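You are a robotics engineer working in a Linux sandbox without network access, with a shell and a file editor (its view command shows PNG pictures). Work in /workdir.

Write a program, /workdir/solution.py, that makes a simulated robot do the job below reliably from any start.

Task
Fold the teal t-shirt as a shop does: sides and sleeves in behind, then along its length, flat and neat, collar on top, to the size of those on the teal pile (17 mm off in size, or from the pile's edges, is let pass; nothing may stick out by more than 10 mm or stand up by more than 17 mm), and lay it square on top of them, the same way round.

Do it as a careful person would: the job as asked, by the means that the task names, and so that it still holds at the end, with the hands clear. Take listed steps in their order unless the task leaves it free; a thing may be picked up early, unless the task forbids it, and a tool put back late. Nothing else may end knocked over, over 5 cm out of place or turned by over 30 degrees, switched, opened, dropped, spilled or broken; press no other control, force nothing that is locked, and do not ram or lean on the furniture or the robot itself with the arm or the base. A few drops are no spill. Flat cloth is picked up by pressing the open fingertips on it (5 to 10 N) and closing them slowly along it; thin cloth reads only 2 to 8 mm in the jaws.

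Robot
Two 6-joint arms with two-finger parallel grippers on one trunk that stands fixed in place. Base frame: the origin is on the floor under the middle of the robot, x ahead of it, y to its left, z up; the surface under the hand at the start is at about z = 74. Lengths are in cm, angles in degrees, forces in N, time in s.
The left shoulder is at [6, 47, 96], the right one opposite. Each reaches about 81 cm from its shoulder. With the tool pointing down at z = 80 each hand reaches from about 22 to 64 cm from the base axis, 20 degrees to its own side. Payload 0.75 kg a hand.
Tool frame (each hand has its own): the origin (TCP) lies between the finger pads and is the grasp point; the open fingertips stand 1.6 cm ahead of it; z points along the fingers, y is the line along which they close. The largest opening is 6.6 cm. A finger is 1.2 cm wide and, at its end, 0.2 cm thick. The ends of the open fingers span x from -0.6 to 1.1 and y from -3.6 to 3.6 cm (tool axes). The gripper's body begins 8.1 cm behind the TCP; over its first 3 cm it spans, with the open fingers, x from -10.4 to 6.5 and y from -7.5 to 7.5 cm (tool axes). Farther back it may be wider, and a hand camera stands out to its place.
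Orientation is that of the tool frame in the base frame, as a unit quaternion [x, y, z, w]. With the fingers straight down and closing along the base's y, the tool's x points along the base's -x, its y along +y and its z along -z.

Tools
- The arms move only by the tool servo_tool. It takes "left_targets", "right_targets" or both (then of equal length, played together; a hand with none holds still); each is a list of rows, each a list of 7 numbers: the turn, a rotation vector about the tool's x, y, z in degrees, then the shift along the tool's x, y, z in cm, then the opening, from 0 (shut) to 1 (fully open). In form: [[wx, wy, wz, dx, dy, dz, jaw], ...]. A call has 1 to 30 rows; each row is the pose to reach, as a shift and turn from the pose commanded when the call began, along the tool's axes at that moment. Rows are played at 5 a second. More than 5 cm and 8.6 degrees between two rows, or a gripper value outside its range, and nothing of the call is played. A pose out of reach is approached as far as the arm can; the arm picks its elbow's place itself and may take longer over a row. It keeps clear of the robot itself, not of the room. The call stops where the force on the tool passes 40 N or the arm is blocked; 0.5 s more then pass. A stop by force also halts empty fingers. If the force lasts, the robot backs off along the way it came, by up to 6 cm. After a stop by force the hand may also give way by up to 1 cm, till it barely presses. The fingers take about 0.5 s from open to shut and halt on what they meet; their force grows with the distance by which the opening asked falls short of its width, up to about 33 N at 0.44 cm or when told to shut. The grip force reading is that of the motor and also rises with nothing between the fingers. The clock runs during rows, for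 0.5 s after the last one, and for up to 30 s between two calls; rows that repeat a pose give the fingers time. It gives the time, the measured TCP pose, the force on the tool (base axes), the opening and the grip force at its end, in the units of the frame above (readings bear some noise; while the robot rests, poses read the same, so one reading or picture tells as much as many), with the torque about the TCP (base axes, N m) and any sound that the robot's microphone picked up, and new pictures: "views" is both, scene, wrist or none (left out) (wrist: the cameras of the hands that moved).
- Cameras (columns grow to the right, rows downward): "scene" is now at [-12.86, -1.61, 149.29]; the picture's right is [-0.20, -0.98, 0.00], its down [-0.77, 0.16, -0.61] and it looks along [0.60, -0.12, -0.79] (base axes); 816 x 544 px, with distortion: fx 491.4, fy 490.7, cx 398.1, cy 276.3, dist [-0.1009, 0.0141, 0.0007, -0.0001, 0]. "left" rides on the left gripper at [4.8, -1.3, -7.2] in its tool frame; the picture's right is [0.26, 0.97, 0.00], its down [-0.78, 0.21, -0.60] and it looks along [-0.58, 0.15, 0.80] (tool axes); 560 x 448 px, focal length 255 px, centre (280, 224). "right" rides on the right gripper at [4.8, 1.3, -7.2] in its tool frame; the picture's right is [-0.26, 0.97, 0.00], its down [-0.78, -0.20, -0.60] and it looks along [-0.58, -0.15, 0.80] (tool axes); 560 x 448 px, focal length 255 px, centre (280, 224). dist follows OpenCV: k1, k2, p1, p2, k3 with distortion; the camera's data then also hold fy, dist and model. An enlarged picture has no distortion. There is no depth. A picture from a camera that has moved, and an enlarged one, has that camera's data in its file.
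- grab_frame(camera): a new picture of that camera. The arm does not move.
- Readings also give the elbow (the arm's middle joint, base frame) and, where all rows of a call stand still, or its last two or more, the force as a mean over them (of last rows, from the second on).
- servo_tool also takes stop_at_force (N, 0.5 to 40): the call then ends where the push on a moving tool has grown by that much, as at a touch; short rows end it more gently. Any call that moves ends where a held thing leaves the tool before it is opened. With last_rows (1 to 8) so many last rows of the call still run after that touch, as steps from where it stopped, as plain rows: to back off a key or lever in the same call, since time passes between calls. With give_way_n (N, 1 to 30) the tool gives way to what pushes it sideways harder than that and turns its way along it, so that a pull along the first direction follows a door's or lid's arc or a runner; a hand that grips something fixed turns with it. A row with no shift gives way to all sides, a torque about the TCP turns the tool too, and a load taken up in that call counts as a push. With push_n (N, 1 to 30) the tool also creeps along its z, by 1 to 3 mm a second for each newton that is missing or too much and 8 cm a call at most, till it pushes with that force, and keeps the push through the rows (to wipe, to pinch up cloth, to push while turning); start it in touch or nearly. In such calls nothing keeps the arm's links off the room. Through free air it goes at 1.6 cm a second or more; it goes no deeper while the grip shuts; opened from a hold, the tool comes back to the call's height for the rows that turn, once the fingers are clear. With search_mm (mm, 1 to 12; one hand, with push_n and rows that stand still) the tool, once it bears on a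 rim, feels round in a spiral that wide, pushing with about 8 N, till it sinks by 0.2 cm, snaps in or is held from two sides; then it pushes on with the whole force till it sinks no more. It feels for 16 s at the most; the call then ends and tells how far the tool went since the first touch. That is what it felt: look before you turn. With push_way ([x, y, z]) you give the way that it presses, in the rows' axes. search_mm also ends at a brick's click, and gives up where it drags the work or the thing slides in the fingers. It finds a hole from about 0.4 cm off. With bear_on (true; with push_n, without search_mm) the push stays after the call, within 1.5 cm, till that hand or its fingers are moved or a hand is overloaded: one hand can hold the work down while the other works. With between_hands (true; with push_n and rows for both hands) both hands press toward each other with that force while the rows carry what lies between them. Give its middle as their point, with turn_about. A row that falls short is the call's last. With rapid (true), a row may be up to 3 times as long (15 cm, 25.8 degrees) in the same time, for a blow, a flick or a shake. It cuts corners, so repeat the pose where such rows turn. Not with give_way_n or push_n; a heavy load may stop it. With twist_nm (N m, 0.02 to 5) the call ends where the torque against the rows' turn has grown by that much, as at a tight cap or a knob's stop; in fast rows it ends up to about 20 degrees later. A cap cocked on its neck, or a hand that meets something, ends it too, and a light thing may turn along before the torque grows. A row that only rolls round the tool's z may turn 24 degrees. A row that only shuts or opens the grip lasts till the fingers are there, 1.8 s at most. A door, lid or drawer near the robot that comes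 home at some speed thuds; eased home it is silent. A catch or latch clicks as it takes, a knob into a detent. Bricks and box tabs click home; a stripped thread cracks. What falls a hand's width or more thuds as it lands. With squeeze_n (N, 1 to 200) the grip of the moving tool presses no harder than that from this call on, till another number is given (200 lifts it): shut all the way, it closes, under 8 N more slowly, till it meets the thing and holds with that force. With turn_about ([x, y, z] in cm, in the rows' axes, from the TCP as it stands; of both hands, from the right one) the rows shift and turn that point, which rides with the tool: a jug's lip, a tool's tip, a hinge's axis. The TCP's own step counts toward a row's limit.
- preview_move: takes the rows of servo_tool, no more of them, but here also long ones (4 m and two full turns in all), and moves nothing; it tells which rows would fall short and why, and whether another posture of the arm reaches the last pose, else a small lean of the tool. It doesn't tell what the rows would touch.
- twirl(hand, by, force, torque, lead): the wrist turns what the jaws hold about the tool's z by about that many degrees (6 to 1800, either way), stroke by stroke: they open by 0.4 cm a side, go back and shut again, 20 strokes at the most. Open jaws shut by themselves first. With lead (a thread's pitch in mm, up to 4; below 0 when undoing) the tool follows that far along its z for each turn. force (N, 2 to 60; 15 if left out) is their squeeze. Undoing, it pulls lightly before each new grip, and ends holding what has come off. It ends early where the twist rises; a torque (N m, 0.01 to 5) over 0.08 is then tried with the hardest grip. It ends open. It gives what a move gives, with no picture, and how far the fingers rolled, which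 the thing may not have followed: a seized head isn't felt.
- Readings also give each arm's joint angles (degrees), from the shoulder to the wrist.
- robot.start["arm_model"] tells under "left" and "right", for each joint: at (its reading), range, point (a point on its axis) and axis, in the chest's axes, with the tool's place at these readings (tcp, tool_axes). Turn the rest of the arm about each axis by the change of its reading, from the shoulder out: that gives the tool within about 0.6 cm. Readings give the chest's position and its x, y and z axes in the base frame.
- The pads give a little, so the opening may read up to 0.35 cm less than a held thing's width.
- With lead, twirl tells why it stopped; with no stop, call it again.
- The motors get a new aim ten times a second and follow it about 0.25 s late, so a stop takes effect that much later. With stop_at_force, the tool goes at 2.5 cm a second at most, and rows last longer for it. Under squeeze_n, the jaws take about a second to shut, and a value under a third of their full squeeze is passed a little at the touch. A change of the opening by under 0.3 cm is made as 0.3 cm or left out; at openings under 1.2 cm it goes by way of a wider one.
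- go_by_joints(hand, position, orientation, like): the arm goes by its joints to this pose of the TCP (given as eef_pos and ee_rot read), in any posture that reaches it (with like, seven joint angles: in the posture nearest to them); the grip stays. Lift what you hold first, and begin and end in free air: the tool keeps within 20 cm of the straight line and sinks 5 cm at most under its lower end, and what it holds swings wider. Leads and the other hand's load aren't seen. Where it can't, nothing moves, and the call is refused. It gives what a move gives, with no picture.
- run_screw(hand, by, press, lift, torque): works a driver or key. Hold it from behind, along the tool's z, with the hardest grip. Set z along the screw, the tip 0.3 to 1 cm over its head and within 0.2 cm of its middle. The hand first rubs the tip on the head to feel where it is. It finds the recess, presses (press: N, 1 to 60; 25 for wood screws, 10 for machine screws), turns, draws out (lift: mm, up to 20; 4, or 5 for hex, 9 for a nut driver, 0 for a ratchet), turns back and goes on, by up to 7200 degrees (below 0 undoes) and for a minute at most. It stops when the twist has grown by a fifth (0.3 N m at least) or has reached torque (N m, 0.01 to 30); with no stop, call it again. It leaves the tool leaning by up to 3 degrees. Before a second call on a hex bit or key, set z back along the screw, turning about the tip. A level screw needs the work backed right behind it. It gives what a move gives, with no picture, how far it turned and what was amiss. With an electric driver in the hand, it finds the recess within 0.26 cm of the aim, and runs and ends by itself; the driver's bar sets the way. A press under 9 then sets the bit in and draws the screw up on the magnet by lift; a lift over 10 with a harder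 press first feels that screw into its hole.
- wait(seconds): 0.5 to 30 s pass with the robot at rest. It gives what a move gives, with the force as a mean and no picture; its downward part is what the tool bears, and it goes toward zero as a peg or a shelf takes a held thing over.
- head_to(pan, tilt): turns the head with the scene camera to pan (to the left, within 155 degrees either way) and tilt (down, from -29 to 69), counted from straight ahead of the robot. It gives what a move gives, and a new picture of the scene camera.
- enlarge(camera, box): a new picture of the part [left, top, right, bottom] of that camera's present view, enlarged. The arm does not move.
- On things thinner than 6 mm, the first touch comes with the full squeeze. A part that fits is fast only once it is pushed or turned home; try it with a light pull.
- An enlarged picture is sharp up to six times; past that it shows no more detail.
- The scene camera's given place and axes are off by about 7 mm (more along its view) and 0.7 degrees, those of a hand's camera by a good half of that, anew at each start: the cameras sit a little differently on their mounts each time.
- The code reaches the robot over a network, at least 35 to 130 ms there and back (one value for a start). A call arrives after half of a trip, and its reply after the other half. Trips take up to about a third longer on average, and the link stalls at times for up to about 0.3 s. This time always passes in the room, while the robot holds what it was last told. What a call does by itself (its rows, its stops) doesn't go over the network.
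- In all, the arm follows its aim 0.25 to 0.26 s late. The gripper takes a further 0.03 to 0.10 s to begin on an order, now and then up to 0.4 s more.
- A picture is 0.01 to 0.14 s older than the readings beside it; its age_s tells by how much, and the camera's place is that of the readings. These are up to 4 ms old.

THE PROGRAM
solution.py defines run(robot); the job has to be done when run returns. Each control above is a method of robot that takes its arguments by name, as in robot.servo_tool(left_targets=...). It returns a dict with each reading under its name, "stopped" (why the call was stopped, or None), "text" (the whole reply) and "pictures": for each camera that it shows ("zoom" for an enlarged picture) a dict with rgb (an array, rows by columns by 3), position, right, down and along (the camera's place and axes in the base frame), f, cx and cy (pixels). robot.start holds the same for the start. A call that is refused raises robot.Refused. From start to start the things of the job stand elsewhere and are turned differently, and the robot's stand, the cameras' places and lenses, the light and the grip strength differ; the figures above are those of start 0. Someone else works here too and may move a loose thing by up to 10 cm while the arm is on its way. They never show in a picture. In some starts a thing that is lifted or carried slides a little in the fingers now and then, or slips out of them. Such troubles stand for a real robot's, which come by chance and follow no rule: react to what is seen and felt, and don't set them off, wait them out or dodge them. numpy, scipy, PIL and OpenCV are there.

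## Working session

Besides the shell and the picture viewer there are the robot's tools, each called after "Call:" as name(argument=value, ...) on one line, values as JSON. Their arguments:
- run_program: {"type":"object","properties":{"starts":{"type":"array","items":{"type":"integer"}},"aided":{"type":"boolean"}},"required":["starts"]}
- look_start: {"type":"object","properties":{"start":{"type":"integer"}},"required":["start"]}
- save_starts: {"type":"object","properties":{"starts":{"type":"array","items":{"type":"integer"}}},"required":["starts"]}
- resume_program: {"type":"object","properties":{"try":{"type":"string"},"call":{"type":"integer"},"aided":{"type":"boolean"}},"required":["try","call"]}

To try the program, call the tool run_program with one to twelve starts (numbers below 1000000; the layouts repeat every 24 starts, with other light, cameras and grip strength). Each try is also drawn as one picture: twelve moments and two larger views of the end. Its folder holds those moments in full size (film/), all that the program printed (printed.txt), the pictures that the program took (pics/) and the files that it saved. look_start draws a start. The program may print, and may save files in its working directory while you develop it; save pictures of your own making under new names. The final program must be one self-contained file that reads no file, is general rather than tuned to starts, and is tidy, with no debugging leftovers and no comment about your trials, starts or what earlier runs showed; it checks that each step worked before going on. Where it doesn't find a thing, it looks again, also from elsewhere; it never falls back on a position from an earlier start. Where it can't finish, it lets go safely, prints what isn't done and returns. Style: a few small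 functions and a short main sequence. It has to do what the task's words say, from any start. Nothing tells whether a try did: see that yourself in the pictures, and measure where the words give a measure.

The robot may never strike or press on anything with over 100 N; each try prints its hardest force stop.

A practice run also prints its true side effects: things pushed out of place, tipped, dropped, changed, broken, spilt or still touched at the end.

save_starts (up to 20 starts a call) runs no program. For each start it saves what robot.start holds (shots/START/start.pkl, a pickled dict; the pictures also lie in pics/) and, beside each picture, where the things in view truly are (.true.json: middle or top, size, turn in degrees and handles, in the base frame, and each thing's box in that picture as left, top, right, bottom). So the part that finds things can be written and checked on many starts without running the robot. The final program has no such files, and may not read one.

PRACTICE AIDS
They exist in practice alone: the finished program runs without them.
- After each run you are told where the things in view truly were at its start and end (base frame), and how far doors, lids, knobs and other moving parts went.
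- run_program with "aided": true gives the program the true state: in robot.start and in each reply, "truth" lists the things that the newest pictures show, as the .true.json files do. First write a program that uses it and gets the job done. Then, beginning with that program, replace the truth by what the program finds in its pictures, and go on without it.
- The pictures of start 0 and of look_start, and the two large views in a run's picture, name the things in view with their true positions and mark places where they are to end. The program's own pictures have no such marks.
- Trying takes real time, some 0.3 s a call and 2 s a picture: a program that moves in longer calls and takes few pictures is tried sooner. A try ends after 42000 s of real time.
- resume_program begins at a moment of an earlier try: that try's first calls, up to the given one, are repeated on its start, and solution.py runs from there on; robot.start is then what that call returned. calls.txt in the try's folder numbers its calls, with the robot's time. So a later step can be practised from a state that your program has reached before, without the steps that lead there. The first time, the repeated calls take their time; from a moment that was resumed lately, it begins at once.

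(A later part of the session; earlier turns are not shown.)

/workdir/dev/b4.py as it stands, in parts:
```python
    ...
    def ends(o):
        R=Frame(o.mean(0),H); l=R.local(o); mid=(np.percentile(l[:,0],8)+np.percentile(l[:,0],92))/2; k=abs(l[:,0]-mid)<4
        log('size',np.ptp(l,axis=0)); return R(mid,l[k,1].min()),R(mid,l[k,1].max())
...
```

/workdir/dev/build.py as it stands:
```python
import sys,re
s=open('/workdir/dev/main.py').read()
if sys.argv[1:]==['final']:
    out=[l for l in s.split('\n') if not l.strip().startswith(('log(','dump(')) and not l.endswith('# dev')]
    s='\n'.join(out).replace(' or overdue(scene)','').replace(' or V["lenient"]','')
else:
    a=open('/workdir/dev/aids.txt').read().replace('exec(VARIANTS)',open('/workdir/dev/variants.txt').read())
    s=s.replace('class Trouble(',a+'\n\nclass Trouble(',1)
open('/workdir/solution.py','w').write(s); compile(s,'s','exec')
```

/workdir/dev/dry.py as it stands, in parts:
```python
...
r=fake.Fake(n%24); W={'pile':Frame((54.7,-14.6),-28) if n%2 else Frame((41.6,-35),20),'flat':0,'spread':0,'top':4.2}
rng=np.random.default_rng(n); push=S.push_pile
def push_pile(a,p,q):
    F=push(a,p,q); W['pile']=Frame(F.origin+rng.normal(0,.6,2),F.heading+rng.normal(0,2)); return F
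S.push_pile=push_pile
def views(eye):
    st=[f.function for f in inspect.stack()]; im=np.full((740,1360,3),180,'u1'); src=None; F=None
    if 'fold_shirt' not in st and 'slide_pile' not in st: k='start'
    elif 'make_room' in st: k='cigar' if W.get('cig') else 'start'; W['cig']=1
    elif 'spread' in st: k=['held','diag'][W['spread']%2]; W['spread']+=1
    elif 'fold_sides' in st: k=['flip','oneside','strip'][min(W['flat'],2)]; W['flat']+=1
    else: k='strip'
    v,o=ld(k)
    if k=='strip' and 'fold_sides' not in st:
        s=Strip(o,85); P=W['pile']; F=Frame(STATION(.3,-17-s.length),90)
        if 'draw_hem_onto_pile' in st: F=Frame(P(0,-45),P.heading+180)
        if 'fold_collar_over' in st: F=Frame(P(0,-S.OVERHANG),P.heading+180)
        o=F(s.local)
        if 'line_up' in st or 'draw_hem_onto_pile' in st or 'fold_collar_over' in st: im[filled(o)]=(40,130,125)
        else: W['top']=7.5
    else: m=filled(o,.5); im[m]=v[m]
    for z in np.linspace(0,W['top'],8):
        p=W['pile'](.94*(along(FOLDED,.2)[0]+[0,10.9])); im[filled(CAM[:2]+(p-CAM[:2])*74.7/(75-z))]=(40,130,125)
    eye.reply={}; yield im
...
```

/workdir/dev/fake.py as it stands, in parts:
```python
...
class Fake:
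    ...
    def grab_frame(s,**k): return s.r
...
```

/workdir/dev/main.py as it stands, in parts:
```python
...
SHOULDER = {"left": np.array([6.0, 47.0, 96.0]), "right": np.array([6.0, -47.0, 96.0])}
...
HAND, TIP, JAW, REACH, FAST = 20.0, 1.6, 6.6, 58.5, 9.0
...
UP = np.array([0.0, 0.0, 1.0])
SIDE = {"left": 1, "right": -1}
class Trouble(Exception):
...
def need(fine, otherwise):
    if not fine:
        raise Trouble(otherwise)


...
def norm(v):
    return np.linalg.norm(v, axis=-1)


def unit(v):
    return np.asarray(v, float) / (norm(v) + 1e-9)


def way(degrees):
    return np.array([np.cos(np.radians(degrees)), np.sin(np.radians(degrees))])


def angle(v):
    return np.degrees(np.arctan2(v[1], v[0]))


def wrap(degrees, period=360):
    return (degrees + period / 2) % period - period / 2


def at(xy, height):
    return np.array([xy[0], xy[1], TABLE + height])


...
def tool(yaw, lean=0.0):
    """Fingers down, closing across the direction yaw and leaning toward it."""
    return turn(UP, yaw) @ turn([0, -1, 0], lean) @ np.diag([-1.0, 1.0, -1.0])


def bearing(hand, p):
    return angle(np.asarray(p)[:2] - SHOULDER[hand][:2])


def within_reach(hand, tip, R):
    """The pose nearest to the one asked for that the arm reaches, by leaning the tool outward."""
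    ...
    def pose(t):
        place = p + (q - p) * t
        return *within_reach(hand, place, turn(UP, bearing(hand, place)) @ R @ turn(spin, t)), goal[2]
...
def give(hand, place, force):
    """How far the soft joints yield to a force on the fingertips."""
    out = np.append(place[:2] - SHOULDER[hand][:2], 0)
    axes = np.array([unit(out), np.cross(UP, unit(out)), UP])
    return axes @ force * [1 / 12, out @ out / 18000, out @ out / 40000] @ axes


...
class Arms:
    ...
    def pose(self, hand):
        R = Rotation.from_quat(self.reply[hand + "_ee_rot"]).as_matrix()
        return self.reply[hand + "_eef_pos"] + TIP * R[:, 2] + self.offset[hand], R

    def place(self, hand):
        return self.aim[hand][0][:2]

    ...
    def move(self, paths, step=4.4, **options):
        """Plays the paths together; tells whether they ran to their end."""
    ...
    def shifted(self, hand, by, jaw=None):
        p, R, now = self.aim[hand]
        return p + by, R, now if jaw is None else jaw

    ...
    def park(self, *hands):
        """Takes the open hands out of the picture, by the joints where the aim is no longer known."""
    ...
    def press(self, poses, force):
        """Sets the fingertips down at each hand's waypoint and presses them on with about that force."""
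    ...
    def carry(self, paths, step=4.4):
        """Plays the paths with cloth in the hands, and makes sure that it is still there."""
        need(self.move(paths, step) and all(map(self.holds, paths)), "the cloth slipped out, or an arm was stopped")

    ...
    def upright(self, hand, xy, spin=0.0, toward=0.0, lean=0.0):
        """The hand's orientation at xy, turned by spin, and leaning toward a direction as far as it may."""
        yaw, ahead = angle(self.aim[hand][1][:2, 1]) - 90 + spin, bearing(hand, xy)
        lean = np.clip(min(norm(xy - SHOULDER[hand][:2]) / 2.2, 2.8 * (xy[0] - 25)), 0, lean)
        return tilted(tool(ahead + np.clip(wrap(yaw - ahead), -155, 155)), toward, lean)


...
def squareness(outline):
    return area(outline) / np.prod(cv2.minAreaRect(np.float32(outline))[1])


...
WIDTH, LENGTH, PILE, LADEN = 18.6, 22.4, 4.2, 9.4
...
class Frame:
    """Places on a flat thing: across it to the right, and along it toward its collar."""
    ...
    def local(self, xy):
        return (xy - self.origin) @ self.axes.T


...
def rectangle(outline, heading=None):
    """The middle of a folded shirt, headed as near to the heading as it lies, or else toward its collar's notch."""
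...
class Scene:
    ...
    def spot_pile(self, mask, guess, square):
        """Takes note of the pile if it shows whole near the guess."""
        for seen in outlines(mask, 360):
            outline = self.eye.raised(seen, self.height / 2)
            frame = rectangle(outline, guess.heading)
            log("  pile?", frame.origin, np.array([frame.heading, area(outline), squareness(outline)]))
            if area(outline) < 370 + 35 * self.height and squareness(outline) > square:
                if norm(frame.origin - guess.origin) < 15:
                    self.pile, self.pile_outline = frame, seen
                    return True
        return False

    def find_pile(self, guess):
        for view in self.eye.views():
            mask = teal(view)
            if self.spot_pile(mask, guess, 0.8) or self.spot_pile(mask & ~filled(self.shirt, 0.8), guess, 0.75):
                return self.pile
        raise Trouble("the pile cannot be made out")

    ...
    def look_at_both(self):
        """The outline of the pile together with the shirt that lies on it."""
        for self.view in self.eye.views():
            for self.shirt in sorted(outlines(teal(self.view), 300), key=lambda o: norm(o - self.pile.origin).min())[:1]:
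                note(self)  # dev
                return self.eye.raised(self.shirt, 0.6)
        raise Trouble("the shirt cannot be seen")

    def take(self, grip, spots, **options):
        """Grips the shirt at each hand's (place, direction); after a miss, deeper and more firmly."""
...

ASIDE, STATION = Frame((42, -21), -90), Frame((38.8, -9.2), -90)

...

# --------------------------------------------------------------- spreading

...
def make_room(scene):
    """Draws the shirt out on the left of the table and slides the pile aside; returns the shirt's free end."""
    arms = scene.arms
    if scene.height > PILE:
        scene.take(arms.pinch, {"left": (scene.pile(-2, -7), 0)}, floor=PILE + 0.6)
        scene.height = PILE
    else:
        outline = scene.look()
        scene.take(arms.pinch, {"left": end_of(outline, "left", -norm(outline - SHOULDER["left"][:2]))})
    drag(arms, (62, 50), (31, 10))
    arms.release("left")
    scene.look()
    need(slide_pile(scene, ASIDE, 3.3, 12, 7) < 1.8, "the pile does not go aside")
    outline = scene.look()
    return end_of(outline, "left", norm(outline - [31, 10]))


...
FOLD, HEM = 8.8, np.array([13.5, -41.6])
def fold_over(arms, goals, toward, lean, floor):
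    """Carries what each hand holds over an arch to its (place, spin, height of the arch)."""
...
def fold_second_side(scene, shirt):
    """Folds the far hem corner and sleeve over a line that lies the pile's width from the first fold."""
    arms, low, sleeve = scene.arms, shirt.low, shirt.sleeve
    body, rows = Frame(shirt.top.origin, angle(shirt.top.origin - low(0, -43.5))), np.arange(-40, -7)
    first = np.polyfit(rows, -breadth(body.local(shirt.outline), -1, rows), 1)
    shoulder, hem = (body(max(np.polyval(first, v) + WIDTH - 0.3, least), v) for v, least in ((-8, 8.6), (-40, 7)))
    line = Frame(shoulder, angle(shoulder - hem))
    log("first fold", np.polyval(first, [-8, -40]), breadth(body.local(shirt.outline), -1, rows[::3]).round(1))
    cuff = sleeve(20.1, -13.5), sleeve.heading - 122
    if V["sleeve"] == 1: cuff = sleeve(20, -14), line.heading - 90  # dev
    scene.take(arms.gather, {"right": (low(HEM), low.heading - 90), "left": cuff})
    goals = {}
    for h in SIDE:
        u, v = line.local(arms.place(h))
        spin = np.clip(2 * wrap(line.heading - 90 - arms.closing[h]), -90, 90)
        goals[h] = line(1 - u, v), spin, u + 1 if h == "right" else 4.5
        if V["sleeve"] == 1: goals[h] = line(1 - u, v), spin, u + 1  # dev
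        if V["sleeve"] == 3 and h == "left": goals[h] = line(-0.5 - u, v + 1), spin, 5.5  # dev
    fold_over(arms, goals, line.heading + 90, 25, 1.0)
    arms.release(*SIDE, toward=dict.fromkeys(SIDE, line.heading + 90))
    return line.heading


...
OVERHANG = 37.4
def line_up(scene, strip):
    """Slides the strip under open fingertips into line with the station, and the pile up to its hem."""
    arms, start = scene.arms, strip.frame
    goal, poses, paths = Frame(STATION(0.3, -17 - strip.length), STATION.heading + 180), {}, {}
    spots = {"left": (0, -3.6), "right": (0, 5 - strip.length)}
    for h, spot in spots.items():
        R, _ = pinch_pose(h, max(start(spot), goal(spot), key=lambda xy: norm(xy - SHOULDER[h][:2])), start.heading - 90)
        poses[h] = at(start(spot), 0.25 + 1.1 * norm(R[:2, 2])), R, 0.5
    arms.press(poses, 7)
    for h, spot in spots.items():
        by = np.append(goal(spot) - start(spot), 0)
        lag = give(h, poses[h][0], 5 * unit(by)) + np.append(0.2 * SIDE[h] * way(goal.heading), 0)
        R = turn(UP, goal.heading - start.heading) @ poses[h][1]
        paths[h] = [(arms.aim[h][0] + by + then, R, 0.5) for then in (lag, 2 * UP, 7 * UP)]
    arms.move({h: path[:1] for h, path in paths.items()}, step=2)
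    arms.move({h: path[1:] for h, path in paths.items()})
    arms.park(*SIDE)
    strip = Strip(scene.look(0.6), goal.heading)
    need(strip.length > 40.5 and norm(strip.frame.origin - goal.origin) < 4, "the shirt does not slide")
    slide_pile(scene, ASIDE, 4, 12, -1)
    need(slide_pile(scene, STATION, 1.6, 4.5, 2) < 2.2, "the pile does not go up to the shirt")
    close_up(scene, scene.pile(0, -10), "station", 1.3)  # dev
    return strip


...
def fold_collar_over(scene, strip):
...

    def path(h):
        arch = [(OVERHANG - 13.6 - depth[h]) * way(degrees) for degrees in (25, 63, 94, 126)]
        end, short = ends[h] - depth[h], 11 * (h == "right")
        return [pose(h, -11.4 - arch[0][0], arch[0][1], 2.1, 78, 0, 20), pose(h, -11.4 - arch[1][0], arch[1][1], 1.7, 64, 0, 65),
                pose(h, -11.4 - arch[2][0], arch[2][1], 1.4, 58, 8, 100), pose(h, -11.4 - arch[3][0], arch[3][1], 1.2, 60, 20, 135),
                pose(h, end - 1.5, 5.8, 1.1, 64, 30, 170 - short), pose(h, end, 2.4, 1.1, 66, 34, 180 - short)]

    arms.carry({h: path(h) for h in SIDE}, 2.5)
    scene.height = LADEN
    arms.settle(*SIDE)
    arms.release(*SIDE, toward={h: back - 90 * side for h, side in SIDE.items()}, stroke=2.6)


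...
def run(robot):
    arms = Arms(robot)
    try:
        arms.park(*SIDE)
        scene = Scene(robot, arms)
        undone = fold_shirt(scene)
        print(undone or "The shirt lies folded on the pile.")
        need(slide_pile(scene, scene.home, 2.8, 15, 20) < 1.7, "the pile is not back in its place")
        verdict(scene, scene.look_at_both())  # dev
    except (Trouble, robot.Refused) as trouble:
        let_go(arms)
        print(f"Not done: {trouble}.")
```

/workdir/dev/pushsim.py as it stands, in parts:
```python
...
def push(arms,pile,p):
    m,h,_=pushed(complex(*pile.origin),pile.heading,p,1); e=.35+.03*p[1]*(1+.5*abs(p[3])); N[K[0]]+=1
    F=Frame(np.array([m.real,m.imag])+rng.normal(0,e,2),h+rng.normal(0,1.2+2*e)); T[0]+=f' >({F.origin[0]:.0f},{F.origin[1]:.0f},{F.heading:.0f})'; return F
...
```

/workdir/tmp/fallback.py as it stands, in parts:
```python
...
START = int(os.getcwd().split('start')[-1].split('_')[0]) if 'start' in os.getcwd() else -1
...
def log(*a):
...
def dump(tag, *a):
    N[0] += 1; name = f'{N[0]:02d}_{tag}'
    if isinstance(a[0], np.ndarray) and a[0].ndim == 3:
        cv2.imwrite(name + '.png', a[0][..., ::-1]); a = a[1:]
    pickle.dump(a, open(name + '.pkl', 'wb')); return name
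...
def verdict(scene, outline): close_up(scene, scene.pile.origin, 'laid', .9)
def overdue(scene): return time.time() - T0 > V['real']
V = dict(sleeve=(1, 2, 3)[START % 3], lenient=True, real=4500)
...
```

```bash
cd /workdir; python3 - <<'E'
s=open('dev/main.py').read()
a=s.index('ASIDE, STATION = '); b=s.index('# --------------------------------------------------------------- spreading')
s=s[:a]+'''ASIDE, STATION, CLEAR = Frame((42, -22), -89), Frame((38.8, -9.2), -89), np.array([44, -33])


def slide(arms, grips, start, goal, floor, force, loops=0, toward=0.0):
    """Presses open fingertips on a flat thing at each hand's (place, yaw, opening) and leads it to the goal.

    It follows a turn of the wrist only while it slides, so the way has loops, which bulge in the direction given."""
    spin, gap = goal.heading - start.heading, goal.origin - start.origin

    def frame(t):
        return Frame(start.origin + t * gap + 4 * (way(toward) - way(toward + 360 * loops * t)), start.heading + t * spin)

    def waypoint(h, t):
        spot, yaw, jaw = grips[h]
        return at(frame(t)(spot), floor) + lag[h], tool(yaw + t * spin), jaw

    lag = {h: np.zeros(3) for h in grips}
    arms.press({h: (*within_reach(h, *waypoint(h, 0)[:2]), grips[h][2]) for h in grips}, force)
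    lag = {h: arms.aim[h][0] - waypoint(h, 0)[0] for h in grips}
    stages = int(np.ceil((norm(gap) + 25 * loops + abs(spin) / 8) / 8))
    for stage in range(stages):
        for h in grips:
            lag[h] -= 0.5 * np.clip(force - arms.reply[h + "_ft_force"][2], -8, 8) * give(h, arms.aim[h][0], UP)
        if not arms.move({h: [waypoint(h, (stage + k / 4) / stages) for k in (1, 2, 3, 4)] for h in grips}, step=2.6):
            break
    arms.move({h: [arms.shifted(h, by * UP) for by in (2, 7)] for h in grips})
    arms.park(*grips)
    return frame((stage + 1) / stages)


def slide_pile(scene, goal, cm, degrees):
    """Slides the pile under the right hand's fingertips to within so much of the goal."""
    for left in range(6, -1, -1):
        pile = scene.find_pile(scene.pile)
        gap, spin = goal.origin - pile.origin, wrap(goal.heading - pile.heading)
        log("pile", pile.origin, round(pile.heading, 1), "off", gap, round(spin, 1))
        if norm(gap) < cm and abs(spin) < degrees:
            return
        need(left, "the pile does not slide")
        spin *= 1.15 * (abs(spin) > degrees / 2)
        end = Frame(goal.origin + 0.3 * unit(gap), pile.heading + spin)
        far = max(pile, end, key=lambda frame: norm(frame.origin - SHOULDER["right"][:2]))
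        inside = SHOULDER["right"][:2] - far.origin
        spot = far.local(far.origin + np.clip(norm(inside) - 54, 0, 6) * unit(inside))
        loops = int(np.ceil(max(0, abs(spin) / (1.3 if scene.height > PILE else 2) - norm(gap)) / 25))
        grip = spot, bearing("right", pile.origin + gap / 2) - spin / 2, 1.0
        scene.pile = slide(scene.arms, {"right": grip}, pile, end, PILE + 1.3 * (scene.height > PILE), 11, loops,
                           angle(CLEAR - pile.origin))


def turn_pile_back(scene):
    """Turns the pile and the shirt on it under both hands, nearly to the heading that it had."""
    pile = scene.pile
    spin = min(wrap(scene.home.heading - pile.heading), 105)
    spots = {"left": (-5.5, -7.5), "right": (5.5, 6.5)}
    yaw = angle(pile(spots["left"]) - pile(spots["right"])) - 90
    loops = 2 if V["home"] == 1 else 0
    scene.pile = slide(scene.arms, {h: (spot, yaw, 0.5) for h, spot in spots.items()}, pile,
                       Frame(pile.origin, pile.heading + spin), PILE + 1.3, 10, loops, 90)


'''+s[b:]
s=s.replace('''    need(slide_pile(scene, ASIDE, 3.3, 12, 7) < 1.8, "the pile does not go aside")
''','''    slide_pile(scene, ASIDE, 2.5, 8)
''')
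s=s.replace('''    slide_pile(scene, ASIDE, 4, 12, -1)
    need(slide_pile(scene, STATION, 1.6, 4.5, 2) < 2.2, "the pile does not go up to the shirt")
''','''    slide_pile(scene, STATION, 1.2, 3.5)
''')
s=s.replace('''        need(slide_pile(scene, scene.home, 2.8, 15, 20) < 1.7, "the pile is not back in its place")
        verdict(scene, scene.look_at_both())  # dev
''','''        side_view(scene)  # dev
        if V["home"] and not undone: turn_pile_back(scene); scene.find_pile(scene.pile); verdict(scene, scene.look_at_both()); side_view(scene)  # dev
        slide_pile(scene, scene.home, 2.5, 17)
        verdict(scene, scene.look_at_both())  # dev
        top_view(scene)  # dev
''')
s=s.replace('''            frame = rectangle(outline, guess.heading)
''','''            frame = rectangle(outline, guess.heading if self.height > PILE else None)
''')
s=s.replace('''                if norm(frame.origin - guess.origin) < 15:''','''                if norm(frame.origin - guess.origin) < 15 or self.height == PILE and squareness(outline) > 0.88:''')
# second side
a=s.index('    cuff = sleeve(20.1, -13.5)'); b=s.index('    fold_over(arms, goals, line.heading + 90, 25, 1.0)')
s=s[:a]+'''    less = 2.8 - V["bite"]
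    cuff = sleeve(20.1 + 0.85 * less, -13.5 - 0.53 * less), sleeve.heading - 122
    if V["sleeve"] == 1: cuff = sleeve(20 + less, -14), line.heading - 90  # dev
    scene.take(arms.gather, {"right": (low(HEM + [less, 0]), low.heading - 90), "left": cuff})
    goals = {}
    for h in SIDE:
        u, v = line.local(arms.place(h))
        spin = np.clip(2 * wrap(line.heading - 90 - arms.closing[h]), -90, 90)
        goals[h] = line(1 - u, v), spin, u + 1
'''+s[b:]
a=s.index('    def path(h):\n        arch ='); b=s.index('    arms.carry({h: path(h) for h in SIDE}, 2.5)')
s=s[:a]+'''    def path(h):
        start, end, short = depth[h] - OVERHANG, ends[h] - depth[h], 11 * (h == "right")
        k = V["peel"]
        return [pose(h, start + 1.5, 1 + 0.3 * k, 2.1, 78, 0, 20), pose(h, start + 5, 4.5 + 0.7 * k, 1.8, 66, 0, 60),
                pose(h, start + 12, 6.5 + k, 1.5, 60, 5, 95), pose(h, -10, 7.5 + k, 1.3, 58, 12, 125),
                pose(h, -2, 7 + 0.7 * k, 1.2, 60, 22, 150 - short / 2),
                pose(h, end - 1.5, 5.5, 1.1, 64, 30, 170 - short), pose(h, end, 2.4, 1.1, 66, 34, 180 - short)]

'''+s[b:]
open('dev/main.py','w').write(s)
open('dev/variants.txt','w').write('''K = START % 12
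V = dict(sleeve=(1, 4)[K % 2], bite=(2.8, 1.8)[K // 2 % 2], peel=(0, 3.5, 0)[K // 4], home=K % 3, lenient=True, real=4500)
log('variant', V)
''')
a=open('dev/aids.txt').read()
a=a.replace('def overdue','''def wrist_picture(scene, tag):
    p = scene.arms.robot.grab_frame(camera='right')['pictures']['right']; P = scene.pile
    dump('w_' + tag, p['rgb'], {k: v for k, v in p.items() if k != 'rgb'}, P.origin, P.heading); scene.arms.park('right')
def side_view(scene):
    xy = scene.pile.origin + [0, -25]; R = tool(88, 42)
    scene.arms.move({'right': [(at(xy, 18), R, 1)]}, step=FAST); scene.arms.move({'right': [(at(xy, 10), R, 1)] * 2}); wrist_picture(scene, 'side')
def top_view(scene):
    c = scene.pile.origin; b = bearing('right', c); R = tool(b, -8); xy = c - 3 * way(b)
    scene.arms.move({'right': [(at(xy, 32), R, 1)] * 2}, step=FAST); wrist_picture(scene, 'top')
def overdue''')
open('dev/aids.txt','w').write(a)
d=open('dev/dry.py').read()
d=d.replace('''push=S.push_pile
def push_pile(a,p,q):
    F=push(a,p,q); W['pile']=Frame(F.origin+rng.normal(0,.6,2),F.heading+rng.normal(0,2)); return F
S.push_pile=push_pile''','''push=S.slide
def slide(a,g,s,e,*q):
    F=push(a,g,s,e,*q); W['pile']=Frame(F.origin+rng.normal(0,.4,2),s.heading+(F.heading-s.heading)*.87+rng.normal(0,1)); return F
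S.slide=slide''').replace("if 'fold_shirt' not in st and 'slide_pile' not in st: k='start'","if '__init__' in st: k='start'")
open('dev/dry.py','w').write(d)
E
python3 dev/build.py; python3 dev/dry.py 76 home | cut -c1-200 | grep -v "look " | head -190
```

```text
The shirt lies folded on the pile.
[0|0] variant {'sleeve': 1, 'bite': 2.8, 'peel': 3.5, 'home': 1, 'lenient': True, 'real': 4500}
  t=2.1 | l [24. 64. 38.] lean0 o6.60 | r [ 24. -64.  38.] lean0 o6.60 
  t=4.8 | l [33. 42. 10.] lean0 o6.60 
  t=7.3 | l [60. 44. 10.] lean0 o6.60 
  t=9.8 | l [52. 19. 10.] lean0 o6.60 
  t=11.9 | l [33. 20. 10.] lean0 o6.60 
  t=13.8 | l [35.  7. 10.] lean0 o6.60 
  t=15.9 | l [24. 64. 38.] lean0 o6.60 
  t=20.2 | r [31. -0. 10.] lean0 o6.60 
  t=22.1 | r [45. -9. 10.] lean0 o6.60 
  t=24.2 | r [ 56. -24.  10.] lean0 o6.60 
  t=26.5 | r [ 38. -38.  10.] lean0 o6.60 
  t=28.0 | r [ 24. -64.  38.] lean0 o6.60 
[0|28] cal [0. 0. 0. 0. 0. 0. 0. 0. 0. 0. 0. 0.] [0. 0. 0. 0. 0. 0. 0. 0. 0.]
[0|28] home [ 41.97 -35.17] 19.983123779296875 [0. 0. 0. 0. 0. 0. 0. 0. 0. 0. 0. 0.]
  t=30.5 | l [37.6 18.4  8.3] lean0 o4.60 
  t=31.6 | l [37.6 18.4  2.1] lean0 o4.60 
  t=32.5 | l [37.6 18.4 -0.1] lean0 o4.60 
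  t=33.2 | l [37.6 18.4 -0.1] lean0 o0.30 
  t=34.1 | l [37.6 18.4  2.8] lean0 o0.30 
  t=38.0 | l [62. 50. 54.] lean55 o0.30 
  t=41.9 | l [31.  10.   2.5] lean0 o0.30 
  t=43.6 | l [31.  10.   9.5] lean0 o2.97 
  t=45.9 | l [24. 64. 38.] lean0 o6.60 
[1|46] pile [ 41.97 -35.17] 20.0 off [ 0.03 13.17] -109.0
  t=48.6 | r [ 42.  -35.2  12.2] lean0 o6.60 
  t=49.7 | r [ 42.  -35.2   6. ] lean0 o6.60 
  t=50.6 | r [ 42.  -35.2   3.8] lean0 o6.60 
  t=51.9 | r [ 46.6 -34.4   3.8] lean0 o6.60 
  t=53.2 | r [ 48.6 -28.8   3.7] lean0 o6.60 
  t=54.5 | r [ 45.2 -24.2   3.7] lean0 o6.60 
  t=55.8 | r [ 41.1 -25.2   3.6] lean0 o6.60 
  t=57.1 | r [ 42.  -28.4   3.6] lean0 o6.60 
  t=58.4 | r [ 46.7 -27.7   3.5] lean0 o6.60 
  t=59.7 | r [ 48.7 -22.1   3.5] lean0 o6.60 
  t=61.0 | r [ 45.2 -17.5   3.4] lean0 o6.60 
  t=62.3 | r [ 41.1 -18.4   3.4] lean0 o6.60 
  t=63.6 | r [ 42.  -21.7   3.3] lean0 o6.60 
  t=64.7 | r [ 42.  -21.7  10.3] lean0 o6.60 
  t=66.6 | r [ 24. -64.  38.] lean0 o6.60 
[1|67] pile [ 42.1  -21.22] -88.1 off [-0.1  -0.78] -0.9
  t=68.9 | l [56.3 28.5  8.3] lean0 o4.60 
  t=70.0 | l [56.3 28.5  2.1] lean0 o4.60 
  t=70.9 | l [56.3 28.5 -0.3] lean0 o4.60 
  t=71.6 | l [56.3 28.5 -0.3] lean0 o0.30 
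  t=72.5 | l [56.3 28.5  2.8] lean0 o0.30 
  t=76.4 | l [33. -3. 54.] lean57 o0.30 
  t=80.5 | l [52.  50.   2.5] lean0 o0.30 
  t=83.6 | r [37.7  5.6  8.5] lean12 o4.60 
  t=84.7 | r [37.7  5.6  2.3] lean12 o4.60 
  t=85.6 | r [37.7  5.6 -0.2] lean12 o4.60 
  t=86.3 | r [37.7  5.6 -0.2] lean12 o0.30 
  t=87.2 | r [37.7  5.6  3. ] lean12 o0.30 
[2|87] span 48.649359360854675 46.649359360854675
  t=90.3 | l [62.  47.6 36. ] lean23 o0.30 | r [62. -1. 36.] lean63 o0.30 
  t=93.8 | l [32.4 48.5  1.5] lean12 o0.30 | r [29.  -0.   1.5] lean11 o0.30 
  t=95.5 | l [32.4 48.5  8.5] lean12 o2.97 
  t=97.0 | l [24. 64. 38.] lean0 o6.60 
[2|97] diag [49.92 37.16] 40.51306856014951 0.9512195121951219
  t=99.3 | l [54.1 24.9  8.3] lean0 o4.60 
  t=100.4 | l [54.1 24.9  2.1] lean0 o4.60 
  t=101.3 | l [54.1 24.9 -0.2] lean0 o4.60 
  t=102.0 | l [54.1 24.9 -0.2] lean0 o0.30 
  t=102.9 | l [54.1 24.9  2.8] lean0 o0.30 
[2|103] span 36.34610967550274 35.34610967550274
  t=106.4 | l [75.6 31.8 42. ] lean68 o0.30 | r [65. -3. 42.] lean76 o0.30 
  t=110.5 | l [33.2 37.9  1.5] lean13 o0.30 | r [27.5  2.   1.5] lean7 o0.30 
  t=112.2 | l [33.2 37.9  8.5] lean13 o2.97 | r [27.5  2.   8.5] lean7 o2.97 
  t=115.7 | l [24. 64. 38.] lean0 o6.60 | r [ 24. -64.  38.] lean0 o6.60 
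[3|116] flat [44.01 42.44] [81.1  79.75 79.44  1.    1.    1.  ] [-1.53 -0.61] face 0.047 umin -13.0 True False
  t=118.6 | r [51.7 -1.5  8.7] lean22 o4.80 
  t=119.7 | r [51.7 -1.5  2.5] lean22 o4.80 
  t=120.6 | r [51.7 -1.5 -0. ] lean22 o4.80 
  t=121.9 | r [48.9 -0.7 -0. ] lean22 o0.30 
  t=122.8 | r [49.4 -1.1  3. ] lean22 o0.30 
  t=125.7 | l [52.2 37.2  8.3] lean0 o4.60 
  t=126.8 | l [52.2 37.2  2.1] lean0 o4.60 
  t=127.7 | l [52.2 37.2 -0.1] lean0 o4.60 
  t=128.4 | l [52.2 37.2 -0.1] lean0 o0.30 
  t=129.3 | l [52.2 37.2  2.8] lean0 o0.30 
[3|129] span 39.0 38.373318781048376
  t=132.6 | l [77.1 34.1 41. ] lean69 o0.30 | r [65. -3. 41.] lean75 o0.30 
  t=136.7 | l [33.8 39.2  1.5] lean13 o0.30 | r [26.   1.   1.5] lean3 o0.30 
  t=138.6 | r [36.8  1.   1.2] lean9 o0.30 
  t=139.3 | r [36.8  1.   1.2] lean9 o0.30 
  t=141.0 | l [30.8 39.2  8.5] lean13 o2.97 | r [39.8  1.   8.2] lean8 o2.97 
  t=144.1 | l [24. 64. 38.] lean0 o6.60 | r [ 24. -64.  38.] lean0 o6.60 
[4|144] flat [39.97 43.89] [88.34 92.64 86.85  0.98  0.95  1.  ] [ 0.32 -0.04] face 0.007 umin -9.3 True True
[4|144] first fold [-8.96 -9.54] [9.2 9.3 9.4 9.5 9.5 9.4 9.4 9.3 9.1 8.9 8.8]
  t=147.0 | r [54.5  0.4  8.9] lean32 o4.80 | l [61.4 28.7  8.4] lean4 o4.80 
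  t=148.1 | r [54.5  0.4  2.7] lean32 o4.80 | l [61.4 28.7  2.2] lean4 o4.80 
  t=149.0 | r [54.5  0.4  0.1] lean32 o4.80 | l [61.4 28.7 -0.2] lean4 o4.80 
  t=150.3 | r [51.9  2.2  0.1] lean32 o0.30 | l [58.9 28.7 -0.2] lean4 o0.30 
  t=151.2 | r [52.4  1.7  3. ] lean32 o0.30 | l [59.  28.8  3. ] lean4 o0.30 
  t=154.3 | l [39.8 29.6  1.6] lean17 o0.30 | r [44.2  2.   1.6] lean25 o0.30 
  t=155.0 | l [39.8 29.6  1.6] lean17 o0.30 | r [44.2  2.   1.6] lean25 o0.30 
  t=156.7 | l [36.8 29.7  8.6] lean17 o2.97 | r [41.2  2.1  8.6] lean25 o2.97 
  t=160.0 | l [24. 64. 38.] lean0 o6.60 | r [ 24. -64.  38.] lean0 o6.60 
[4|160] strip [41.64 43.82] [84.82 44.35 19.27  0.43] True [9.  9.5 9.7 9.9 9.8 9.8 9.9 9.9 9.8 9.7 9.5 9.2 9.1 9.1] [ 8.8 10.7  9.9  9.3  9.5  9.6  9.6  9.5  9.4  9.5  9
  t=163.1 | l [41.3 40.2  8.3] lean0 o3.30 | r [38.1  4.6  8.8] lean28 o3.30 
  t=164.2 | l [41.3 40.2  2.1] lean0 o3.30 | r [38.1  4.6  2.6] lean28 o3.30 
  t=165.1 | l [41.3 40.2  0. ] lean0 o3.30 | r [38.1  4.6  0.1] lean28 o3.30 
  t=166.6 | l [37.3 49.1  0. ] lean0 o3.30 | r [37.8 13.2  0.1] lean28 o3.30 
  t=167.7 | l [37.5 48.5  7. ] lean0 o3.30 | r [38.1 12.8  7.1] lean28 o3.30 
  t=170.8 | l [24. 64. 38.] lean0 o6.60 | r [ 24. -64.  38.] lean0 o6.60 
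[4|171] strip [41.64 43.8 ] [84.82 44.35 19.27  0.42] True [9.  9.5 9.7 9.9 9.8 9.8 9.9 9.9 9.8 9.7 9.5 9.2 9.1 9.1] [ 8.8 10.7  9.9  9.3  9.5  9.6  9.6  9.5  9.4  9.5  9
[5|171] strip [37.27 51.9 ] [89.94 44.13 19.17  0.42] True [8.9 9.4 9.7 9.9 9.8 9.8 9.8 9.9 9.8 9.6 9.4 9.2 9.1 9. ] [ 8.9 10.6  9.8  9.2  9.4  9.5  9.5  9.4  9.3  9.4  9
[5|171] strip [41.64 43.8 ] [84.82 44.35 19.27  0.42] True [9.  9.5 9.7 9.9 9.8 9.8 9.9 9.9 9.8 9.7 9.5 9.2 9.1 9.1] [ 8.8 10.7  9.9  9.3  9.5  9.6  9.6  9.5  9.4  9.5  9
[5|171] pile [ 42.1  -21.22] -88.1 off [-3.3  12.02] -0.9
  t=173.1 | r [ 42.1 -21.2  12.2] lean0 o6.60 
  t=174.2 | r [ 42.1 -21.2   6. ] lean0 o6.60 
  t=175.1 | r [ 42.1 -21.2   3.7] lean0 o6.60 
  t=176.4 | r [ 40.4 -15.1   3.6] lean0 o6.60 
  t=177.7 | r [38.7 -8.9  3.6] lean0 o6.60 
  t=178.8 | r [38.7 -8.9 10.6] lean0 o6.60 
  t=181.1 | r [ 24. -64.  38.] lean0 o6.60 
[5|181] strip [41.64 43.8 ] [84.82 44.35 19.27  0.42] True [9.  9.5 9.7 9.9 9.8 9.8 9.9 9.9 9.8 9.7 9.5 9.2 9.1 9.1] [ 8.8 10.7  9.9  9.3  9.5  9.6  9.6  9.5  9.4  9.5  9
[5|181] pile [39.27 -8.65] -89.4 off [-0.47 -0.55] 0.4
  t=184.2 | l [46.2 10.4  8.6] lean16 o4.80 | r [28.5 10.4  8.6] lean16 o4.80 
  t=185.3 | l [46.2 10.4  2.4] lean16 o4.80 | r [28.5 10.4  2.4] lean16 o4.80 
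  t=186.2 | l [46.2 10.4  0.1] lean16 o4.80 | r [28.5 10.4 -0. ] lean16 o4.80 !!right PILE 1.7
  t=187.5 | l [43.6 10.2  0.1] lean16 o0.30 | r [31.4 10.2 -0.1] lean16 o0.30 !!right PILE 1.6
  t=188.4 | l [43.8 10.4  3. ] lean16 o0.30 | r [30.9 10.4  3. ] lean16 o0.30 
[5|188] held at {'left': array([  6.59, -41.53]), 'right': array([ -6.33, -41.53])}
  t=190.7 | l [46.6 -4.7  8.7] lean26 o0.30 | r [32.1 -4.9  8.7] lean18 o0.30 
[5|191] strip [41.64 43.8 ] [84.82 44.35 19.27  0.42] True [9.  9.5 9.7 9.9 9.8 9.8 9.9 9.9 9.8 9.7 9.5 9.2 9.1 9.1] [ 8.8 10.7  9.9  9.3  9.5  9.6  9.6  9.5  9.4  9.5  9
[5|191] tail off -0.599495216575213
  t=192.2 | l [ 46.7 -12.9   5.8] lean42 o0.30 | r [ 32.2 -12.7   5.8] lean18 o0.30 
  t=192.9 | l [ 46.7 -12.9   5.8] lean42 o0.30 | r [ 32.2 -12.7   5.8] lean18 o0.30 
  t=194.6 | l [ 49.7 -12.9  12.8] lean49 o2.97 | r [ 29.2 -12.6  12.8] lean18 o2.97 
  t=197.7 | l [24. 64. 38.] lean0 o6.60 | r [ 24. -64.  38.] lean0 o6.60 
[5|198] strip [41.64 43.8 ] [84.82 44.35 19.27  0.42] True [9.  9.5 9.7 9.9 9.8 9.8 9.9 9.9 9.8 9.7 9.5 9.2 9.1 9.1] [ 8.8 10.7  9.9  9.3  9.5  9.6  9.6  9.5  9.4  9.5  9
[5|198] yoke [  0.33 -37.5 ] -0.5905802367103945 1.0
[5|198] depth {'left': np.float64(7.25), 'right': np.float64(8.5)}
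  t=201.0 | l [47.7 21.6  8.5] lean1 o4.80 | r [29.5 20.7  9.2] lean40 o4.80 
  t=202.1 | l [47.7 21.6  2.3] lean1 o4.80 | r [29.5 20.7  3. ] lean40 o4.80 
  t=203.0 | l [47.7 21.6  0.1] lean1 o4.80 | r [29.5 20.7  0.3] lean40 o4.80 
  t=204.3 | l [45.1 21.5  0.1] lean1 o0.30 | r [32.7 20.1  0.3] lean42 o0.30 
  t=205.2 | l [45.3 21.6  3.2] lean1 o0.30 | r [31.8 20.3  3.2] lean42 o0.30 
[6|205] held at {'left': array([ 6.74, -7.25]), 'right': array([-6.74, -8.5 ])}
  t=211.7 | l [ 47.7 -14.5   6.6] lean47 o0.30 | r [ 31.  -12.7   6.6] lean41 o0.30 !!left PILE 1.2
  t=212.4 | l [ 47.7 -14.5   6.6] lean47 o0.30 | r [ 31.  -12.7   6.6] lean41 o0.30 !!left PILE 1.2
  t=214.1 | l [ 50.3 -14.5  13.6] lean54 o2.97 | r [ 28.4 -12.8  13.6] lean41 o2.97 !!left PILE 0.5
  t=216.8 | l [24. 64. 38.] lean0 o6.60 | r [ 24. -64.  38.] lean0 o6.60 
[6|217] strip [41.64 43.8 ] [84.82 44.35 19.27  0.42] True [9.  9.5 9.7 9.9 9.8 9.8 9.9 9.9 9.8 9.7 9.5 9.2 9.1 9.1] [ 8.8 10.7  9.9  9.3  9.5  9.6  9.6  9.5  9.4  9.5  9
  t=219.7 | r [32.2  0.6 13.4] lean0 o2.64 
  t=220.8 | r [32.2  0.6  7.2] lean0 o2.64 
  t=221.7 | r [32.2  0.6  4.7] lean0 o2.64 
  t=222.6 | r [32.2  0.6 10.7] lean0 o2.64 
  t=223.9 | r [46.2  0.7 13.4] lean17 o2.64 
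  t=225.0 | r [46.2  0.7  7.2] lean16 o2.64 
  t=225.9 | r [46.2  0.7  4.5] lean16 o2.64 
  t=226.8 | r [46.2  0.7 10.5] lean16 o2.64 
  t=229.5 | r [ 24. -64.  38.] lean0 o6.60 
[6|230] strip [41.64 43.8 ] [84.82 44.35 19.27  0.42] True [9.  9.5 9.7 9.9 9.8 9.8 9.9 9.9 9.8 9.7 9.5 9.2 9.1 9.1] [ 8.8 10.7  9.9  9.3  9.5  9.6  9.6  9.5  9.4  9.5  9
  t=231.8 | r [ 39.3 -33.6  18. ] lean42 o6.60 
  t=232.9 | r [ 39.3 -33.6  10. ] lean42 o6.60 
  t=235.4 | r [ 24. -64.  38.] lean0 o6.60 
  t=238.1 | l [44.7 -1.1 13.5] lean12 o3.30 | r [ 33.8 -15.2  13.5] lean0 o3.30 
  t=239.2 | l [44.7 -1.1  7.3] lean10 o3.30 | r [ 33.8 -15.2   7.3] lean0 o3.30 
  t=240.1 | l [44.7 -1.1  4.5] lean9 o3.30 | r [ 33.8 -15.2   5.1] lean0 o3.30 
  t=241.4 | l [46.8  3.9  4.5] lean3 o3.30 | r [ 39.5 -12.3   5. ] lean0 o3.30 
  t=242.7 | l [40.8  8.5  4.5] lean0 o3.30 | r [37.3 -8.9  5. ] lean0 o3.30 
  t=244.0 | l [34.7  4.6  4.4] lean0 o3.30 | r [ 35.2 -13.2   5. ] lean0 o3.30 
  t=245.3 | l [36.6  0.3  4.4] lean0 o3.30 | r [ 41.2 -17.    4.9] lean0 o3.30 
  t=246.6 | l [38.6  3.4  4.4] lean0 o3.30 | r [ 47.  -12.3   4.9] lean0 o3.30 
  t=247.9 | l [32.9  6.1  4.3] lean0 o3.30 | r [44.6 -7.3  4.9] lean0 o3.30 
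  t=249.2 | l [27.5  0.5  4.3] lean0 o3.30 | r [42.  -9.9  4.8] lean0 o3.30 
  t=250.5 | l [30.6 -5.4  4.3] lean0 o3.30 | r [ 47.  -12.2   4.8] lean0 o3.30 
  t=251.6 | l [30.6 -5.4 11.3] lean1 o3.30 | r [ 47.  -12.2  11.8] lean0 o3.30 
  t=254.1 | l [24. 64. 38.] lean0 o6.60 | r [ 24. -64.  38.] lean0 o6.60 
[7|254] strip [41.64 43.8 ] [84.82 44.35 19.27  0.42] True [9.  9.5 9.7 9.9 9.8 9.8 9.9 9.9 9.8 9.7 9.5 9.2 9.1 9.1] [ 8.8 10.7  9.9  9.3  9.5  9.6  9.6  9.5  9.4  9.5  9
[7|254] strip [41.64 43.8 ] [84.82 44.35 19.27  0.42] True [9.  9.5 9.7 9.9 9.8 9.8 9.9 9.9 9.8 9.7 9.5 9.2 9.1 9.1] [ 8.8 10.7  9.9  9.3  9.5  9.6  9.6  9.5  9.4  9.5  9
  t=256.4 | r [ 39.5 -33.4  18. ] lean42 o6.60 
  t=257.5 | r [ 39.5 -33.4  10. ] lean42 o6.60 
  t=260.0 | r [ 24. -64.  38.] lean0 o6.60 
[7|260] strip [41.64 43.8 ] [84.82 44.35 19.27  0.42] True [9.  9.5 9.7 9.9 9.8 9.8 9.9 9.9 9.8 9.7 9.5 9.2 9.1 9.1] [ 8.8 10.7  9.9  9.3  9.5  9.6  9.6  9.5  9.4  9.5  9
[7|260] pile [39.54 -8.36] 3.3 off [  2.43 -26.8 ] 16.7
  t=262.5 | r [39.5 -8.4 13.5] lean0 o6.60 
  t=263.6 | r [39.5 -8.4  7.3] lean0 o6.60 
  t=264.5 | r [39.5 -8.4  4.8] lean0 o6.60 
  t=265.8 | r [ 40.2 -15.1   4.7] lean0 o6.60 
  t=267.1 | r [ 40.8 -21.9   4.7] lean0 o6.60 
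  t=268.4 | r [ 41.4 -28.7   4.6] lean0 o6.60 
  t=269.7 | r [ 42.  -35.5   4.6] lean0 o6.60 
  t=270.8 | r [ 42.  -35.5  11.6] lean0 o6.60 
  t=272.7 | r [ 24. -64.  38.] lean0 o6.60 
[7|273] strip [41.64 43.8 ] [84.82 44.35 19.27  0.42] True [9.  9.5 9.7 9.9 9.8 9.8 9.9 9.9 9.8 9.7 9.5 9.2 9.1 9.1] [ 8.8 10.7  9.9  9.3  9.5  9.6  9.6  9.5  9.4  9.5  9
[7|273] pile [ 41.49 -35.68] 20.4 off [0.48 0.51] -0.4
```

```bash
cd /workdir; sed -i 's/PILE + 1.3, 10, loops, 90)/PILE + 1.3, 10, loops, 50)/' dev/main.py; python3 dev/build.py; for n in 84 85 86 87; do python3 dev/dry.py $n home | grep -E "!!|Not done|not folded|TROUBLE|lies|Error|pile \[" | cut -c1-170; done
```

```text
The shirt lies folded on the pile.
[1|46] pile [ 41.92 -35.15] 20.0 off [ 0.08 13.15] -109.0
[1|66] pile [ 41.66 -22.05] -91.4 off [0.34 0.05] 2.4
[5|171] pile [ 41.66 -22.05] -91.4 off [-2.86 12.85] 2.4
[5|181] pile [39.43 -9.6 ] -89.2 off [-0.63  0.4 ] 0.2
  t=186.0 | l [46.2 10.4  0.1] lean16 o4.80 | r [28.5 10.4 -0. ] lean16 o4.80 !!right PILE 1.9
  t=187.3 | l [43.6 10.2  0.1] lean16 o0.30 | r [31.4 10.2 -0.1] lean16 o0.30 !!right PILE 1.7
  t=194.4 | l [ 49.9 -13.8  12.8] lean52 o2.97 | r [ 29.4 -13.6  12.8] lean18 o2.97 !!left PILE 2.4
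  t=211.3 | l [ 47.8 -14.4   6.6] lean47 o0.30 | r [ 31.2 -14.7   6.6] lean41 o0.30 !!left PILE 1.2
  t=212.0 | l [ 47.8 -14.4   6.6] lean47 o0.30 | r [ 31.2 -14.7   6.6] lean41 o0.30 !!left PILE 1.2
  t=213.7 | l [ 50.4 -14.4  13.6] lean54 o2.97 | r [ 28.6 -14.8  13.6] lean41 o2.97 !!left PILE 0.5
[7|235] pile [39.01 -9.71] -89.2 off [  2.91 -25.44] 109.1
[8|263] pile [ 42.19 -35.22] 19.2 off [-0.27  0.07] 0.8
The shirt lies folded on the pile.
[1|46] pile [ 55.13 -14.43] -27.9 off [-13.13  -7.57] -61.1
[1|62] pile [ 42.57 -22.79] -90.0 off [-0.57  0.79] 1.0
  t=150.4 | l [39.7 30.1  1.6] lean17 o0.30 | r [44.2  2.   1.6] lean25 o0.30 !!left JOINT [  27.   18. -177.]
  t=151.1 | l [39.7 30.1  1.6] lean17 o0.30 | r [44.2  2.   1.6] lean25 o0.30 !!left JOINT [  27.   18. -177.]
  t=152.8 | l [36.7 30.2  8.6] lean17 o2.97 | r [41.2  2.1  8.6] lean25 o2.97 !!left JOINT [  23.   24. -175.]
[5|167] pile [ 42.57 -22.79] -90.0 off [-3.77 13.59] 1.0
[5|177] pile [38.62 -9.12] -90.0 off [ 0.18 -0.08] 1.0
  t=182.1 | l [46.2 10.4  0.1] lean16 o4.80 | r [28.5 10.4 -0. ] lean16 o4.80 !!right PILE 1.7
  t=183.4 | l [43.6 10.2  0.1] lean16 o0.30 | r [31.4 10.2 -0.1] lean16 o0.30 !!right PILE 1.6
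  t=207.4 | l [ 47.  -15.1   6.6] lean47 o0.30 | r [ 30.3 -13.9   6.6] lean41 o0.30 !!left PILE 1.1
  t=208.1 | l [ 47.  -15.1   6.6] lean47 o0.30 | r [ 30.3 -13.9   6.6] lean41 o0.30 !!left PILE 1.1
  t=209.8 | l [ 49.6 -15.1  13.6] lean54 o2.97 | r [ 27.7 -13.9  13.6] lean41 o2.97 !!left PILE 0.4
[8|256] pile [38.96 -8.74] -36.9 off [16.17 -5.69] 8.9
[8|267] pile [ 55.29 -14.  ] -28.1 off [-0.16 -0.43] 0.2
The shirt lies folded on the pile.
[1|46] pile [ 41.96 -35.1 ] 20.0 off [ 0.04 13.1 ] -109.0
[2|67] pile [ 41.65 -21.98] -88.4 off [ 0.35 -0.02] -0.6
[5|171] pile [ 41.65 -21.98] -88.4 off [-2.85 12.78] -0.6
[5|182] pile [39.28 -9.36] -88.2 off [-0.48  0.16] -0.8
  t=186.6 | l [46.2 10.4  0.1] lean16 o4.80 | r [28.5 10.4 -0. ] lean16 o4.80 !!right PILE 1.9
  t=187.9 | l [43.6 10.2  0.1] lean16 o0.30 | r [31.4 10.2 -0.1] lean16 o0.30 !!right PILE 1.7
  t=203.4 | l [46.9 20.6  0.1] lean1 o4.80 | r [28.6 20.9  0.4] lean40 o4.80 !!right PLATE 2.3
  t=211.9 | l [ 47.8 -14.5   6.6] lean48 o0.30 | r [ 31.1 -14.9   6.6] lean41 o0.30 !!left PILE 1.1
  t=212.6 | l [ 47.8 -14.5   6.6] lean48 o0.30 | r [ 31.1 -14.9   6.6] lean41 o0.30 !!left PILE 1.1
  t=214.3 | l [ 50.4 -14.5  13.6] lean54 o2.97 | r [ 28.5 -14.9  13.6] lean41 o2.97 !!left PILE 0.3
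[8|254] pile [39.44 -9.49] 3.0 off [  2.52 -25.61] 17.0
[8|267] pile [ 41.54 -35.16] 19.8 off [0.42 0.06] 0.2
The shirt lies folded on the pile.
[1|46] pile [ 55.09 -14.52] -27.9 off [-13.09  -7.48] -61.1
[1|62] pile [ 42.19 -22.46] -88.8 off [-0.19  0.46] -0.2
  t=150.4 | l [38.8 29.6  1.6] lean17 o0.30 | r [43.2  2.1  1.6] lean25 o0.30 !!left JOINT [  28.   18. -183.]
  t=151.1 | l [38.8 29.6  1.6] lean17 o0.30 | r [43.2  2.1  1.6] lean25 o0.30 !!left JOINT [  28.   18. -183.]
  t=152.8 | l [35.8 29.7  8.6] lean17 o2.97 | r [40.2  2.2  8.6] lean25 o2.97 !!left JOINT [  19.   30. -176.]
[5|167] pile [ 42.19 -22.46] -88.8 off [-3.39 13.26] -0.2
[5|177] pile [39.61 -9.41] -89.4 off [-0.81  0.21] 0.4
  t=182.3 | l [46.2 10.3  0.1] lean16 o4.80 | r [28.5 10.3 -0. ] lean16 o4.80 !!right PILE 1.9
  t=183.6 | l [43.6 10.2  0.1] lean16 o0.30 | r [31.4 10.2 -0.1] lean16 o0.30 !!right PILE 1.7
  t=190.7 | l [ 50.  -13.7  12.8] lean52 o2.97 | r [ 29.5 -13.4  12.8] lean18 o2.97 !!left PILE 2.5
  t=207.6 | l [ 48.  -14.3   6.6] lean47 o0.30 | r [ 31.3 -14.3   6.6] lean41 o0.30 !!left PILE 1.2
  t=208.3 | l [ 48.  -14.3   6.6] lean47 o0.30 | r [ 31.3 -14.3   6.6] lean41 o0.30 !!left PILE 1.2
  t=210.0 | l [ 50.6 -14.2  13.6] lean54 o2.97 | r [ 28.7 -14.3  13.6] lean41 o2.97 !!left PILE 0.5
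[7|231] pile [39.21 -9.59] -89.4 off [15.89 -4.93] 61.5
[7|252] pile [ 55.61 -14.29] -25.8 off [-0.51 -0.24] -2.1
```

```bash
cd /workdir; sed -i 's/wrap(yaw - ahead), -155, 155)/wrap(yaw - ahead), -145, 145)/' dev/main.py; python3 dev/build.py; python3 dev/dry.py 87 home | grep -E "JOINT|GAP|Not done|not folded|TROUBLE|lies|Error" | cut -c1-170
```

```text
The shirt lies folded on the pile.
  t=150.4 | l [38.8 29.6  1.6] lean17 o0.30 | r [43.2  2.1  1.6] lean25 o0.30 !!left JOINT [  28.   18. -176.]
  t=151.1 | l [38.8 29.6  1.6] lean17 o0.30 | r [43.2  2.1  1.6] lean25 o0.30 !!left JOINT [  28.   18. -176.]
  t=152.8 | l [35.8 29.7  8.6] lean17 o2.97 | r [40.2  2.2  8.6] lean25 o2.97 !!left JOINT [  23.   24. -173.]
```

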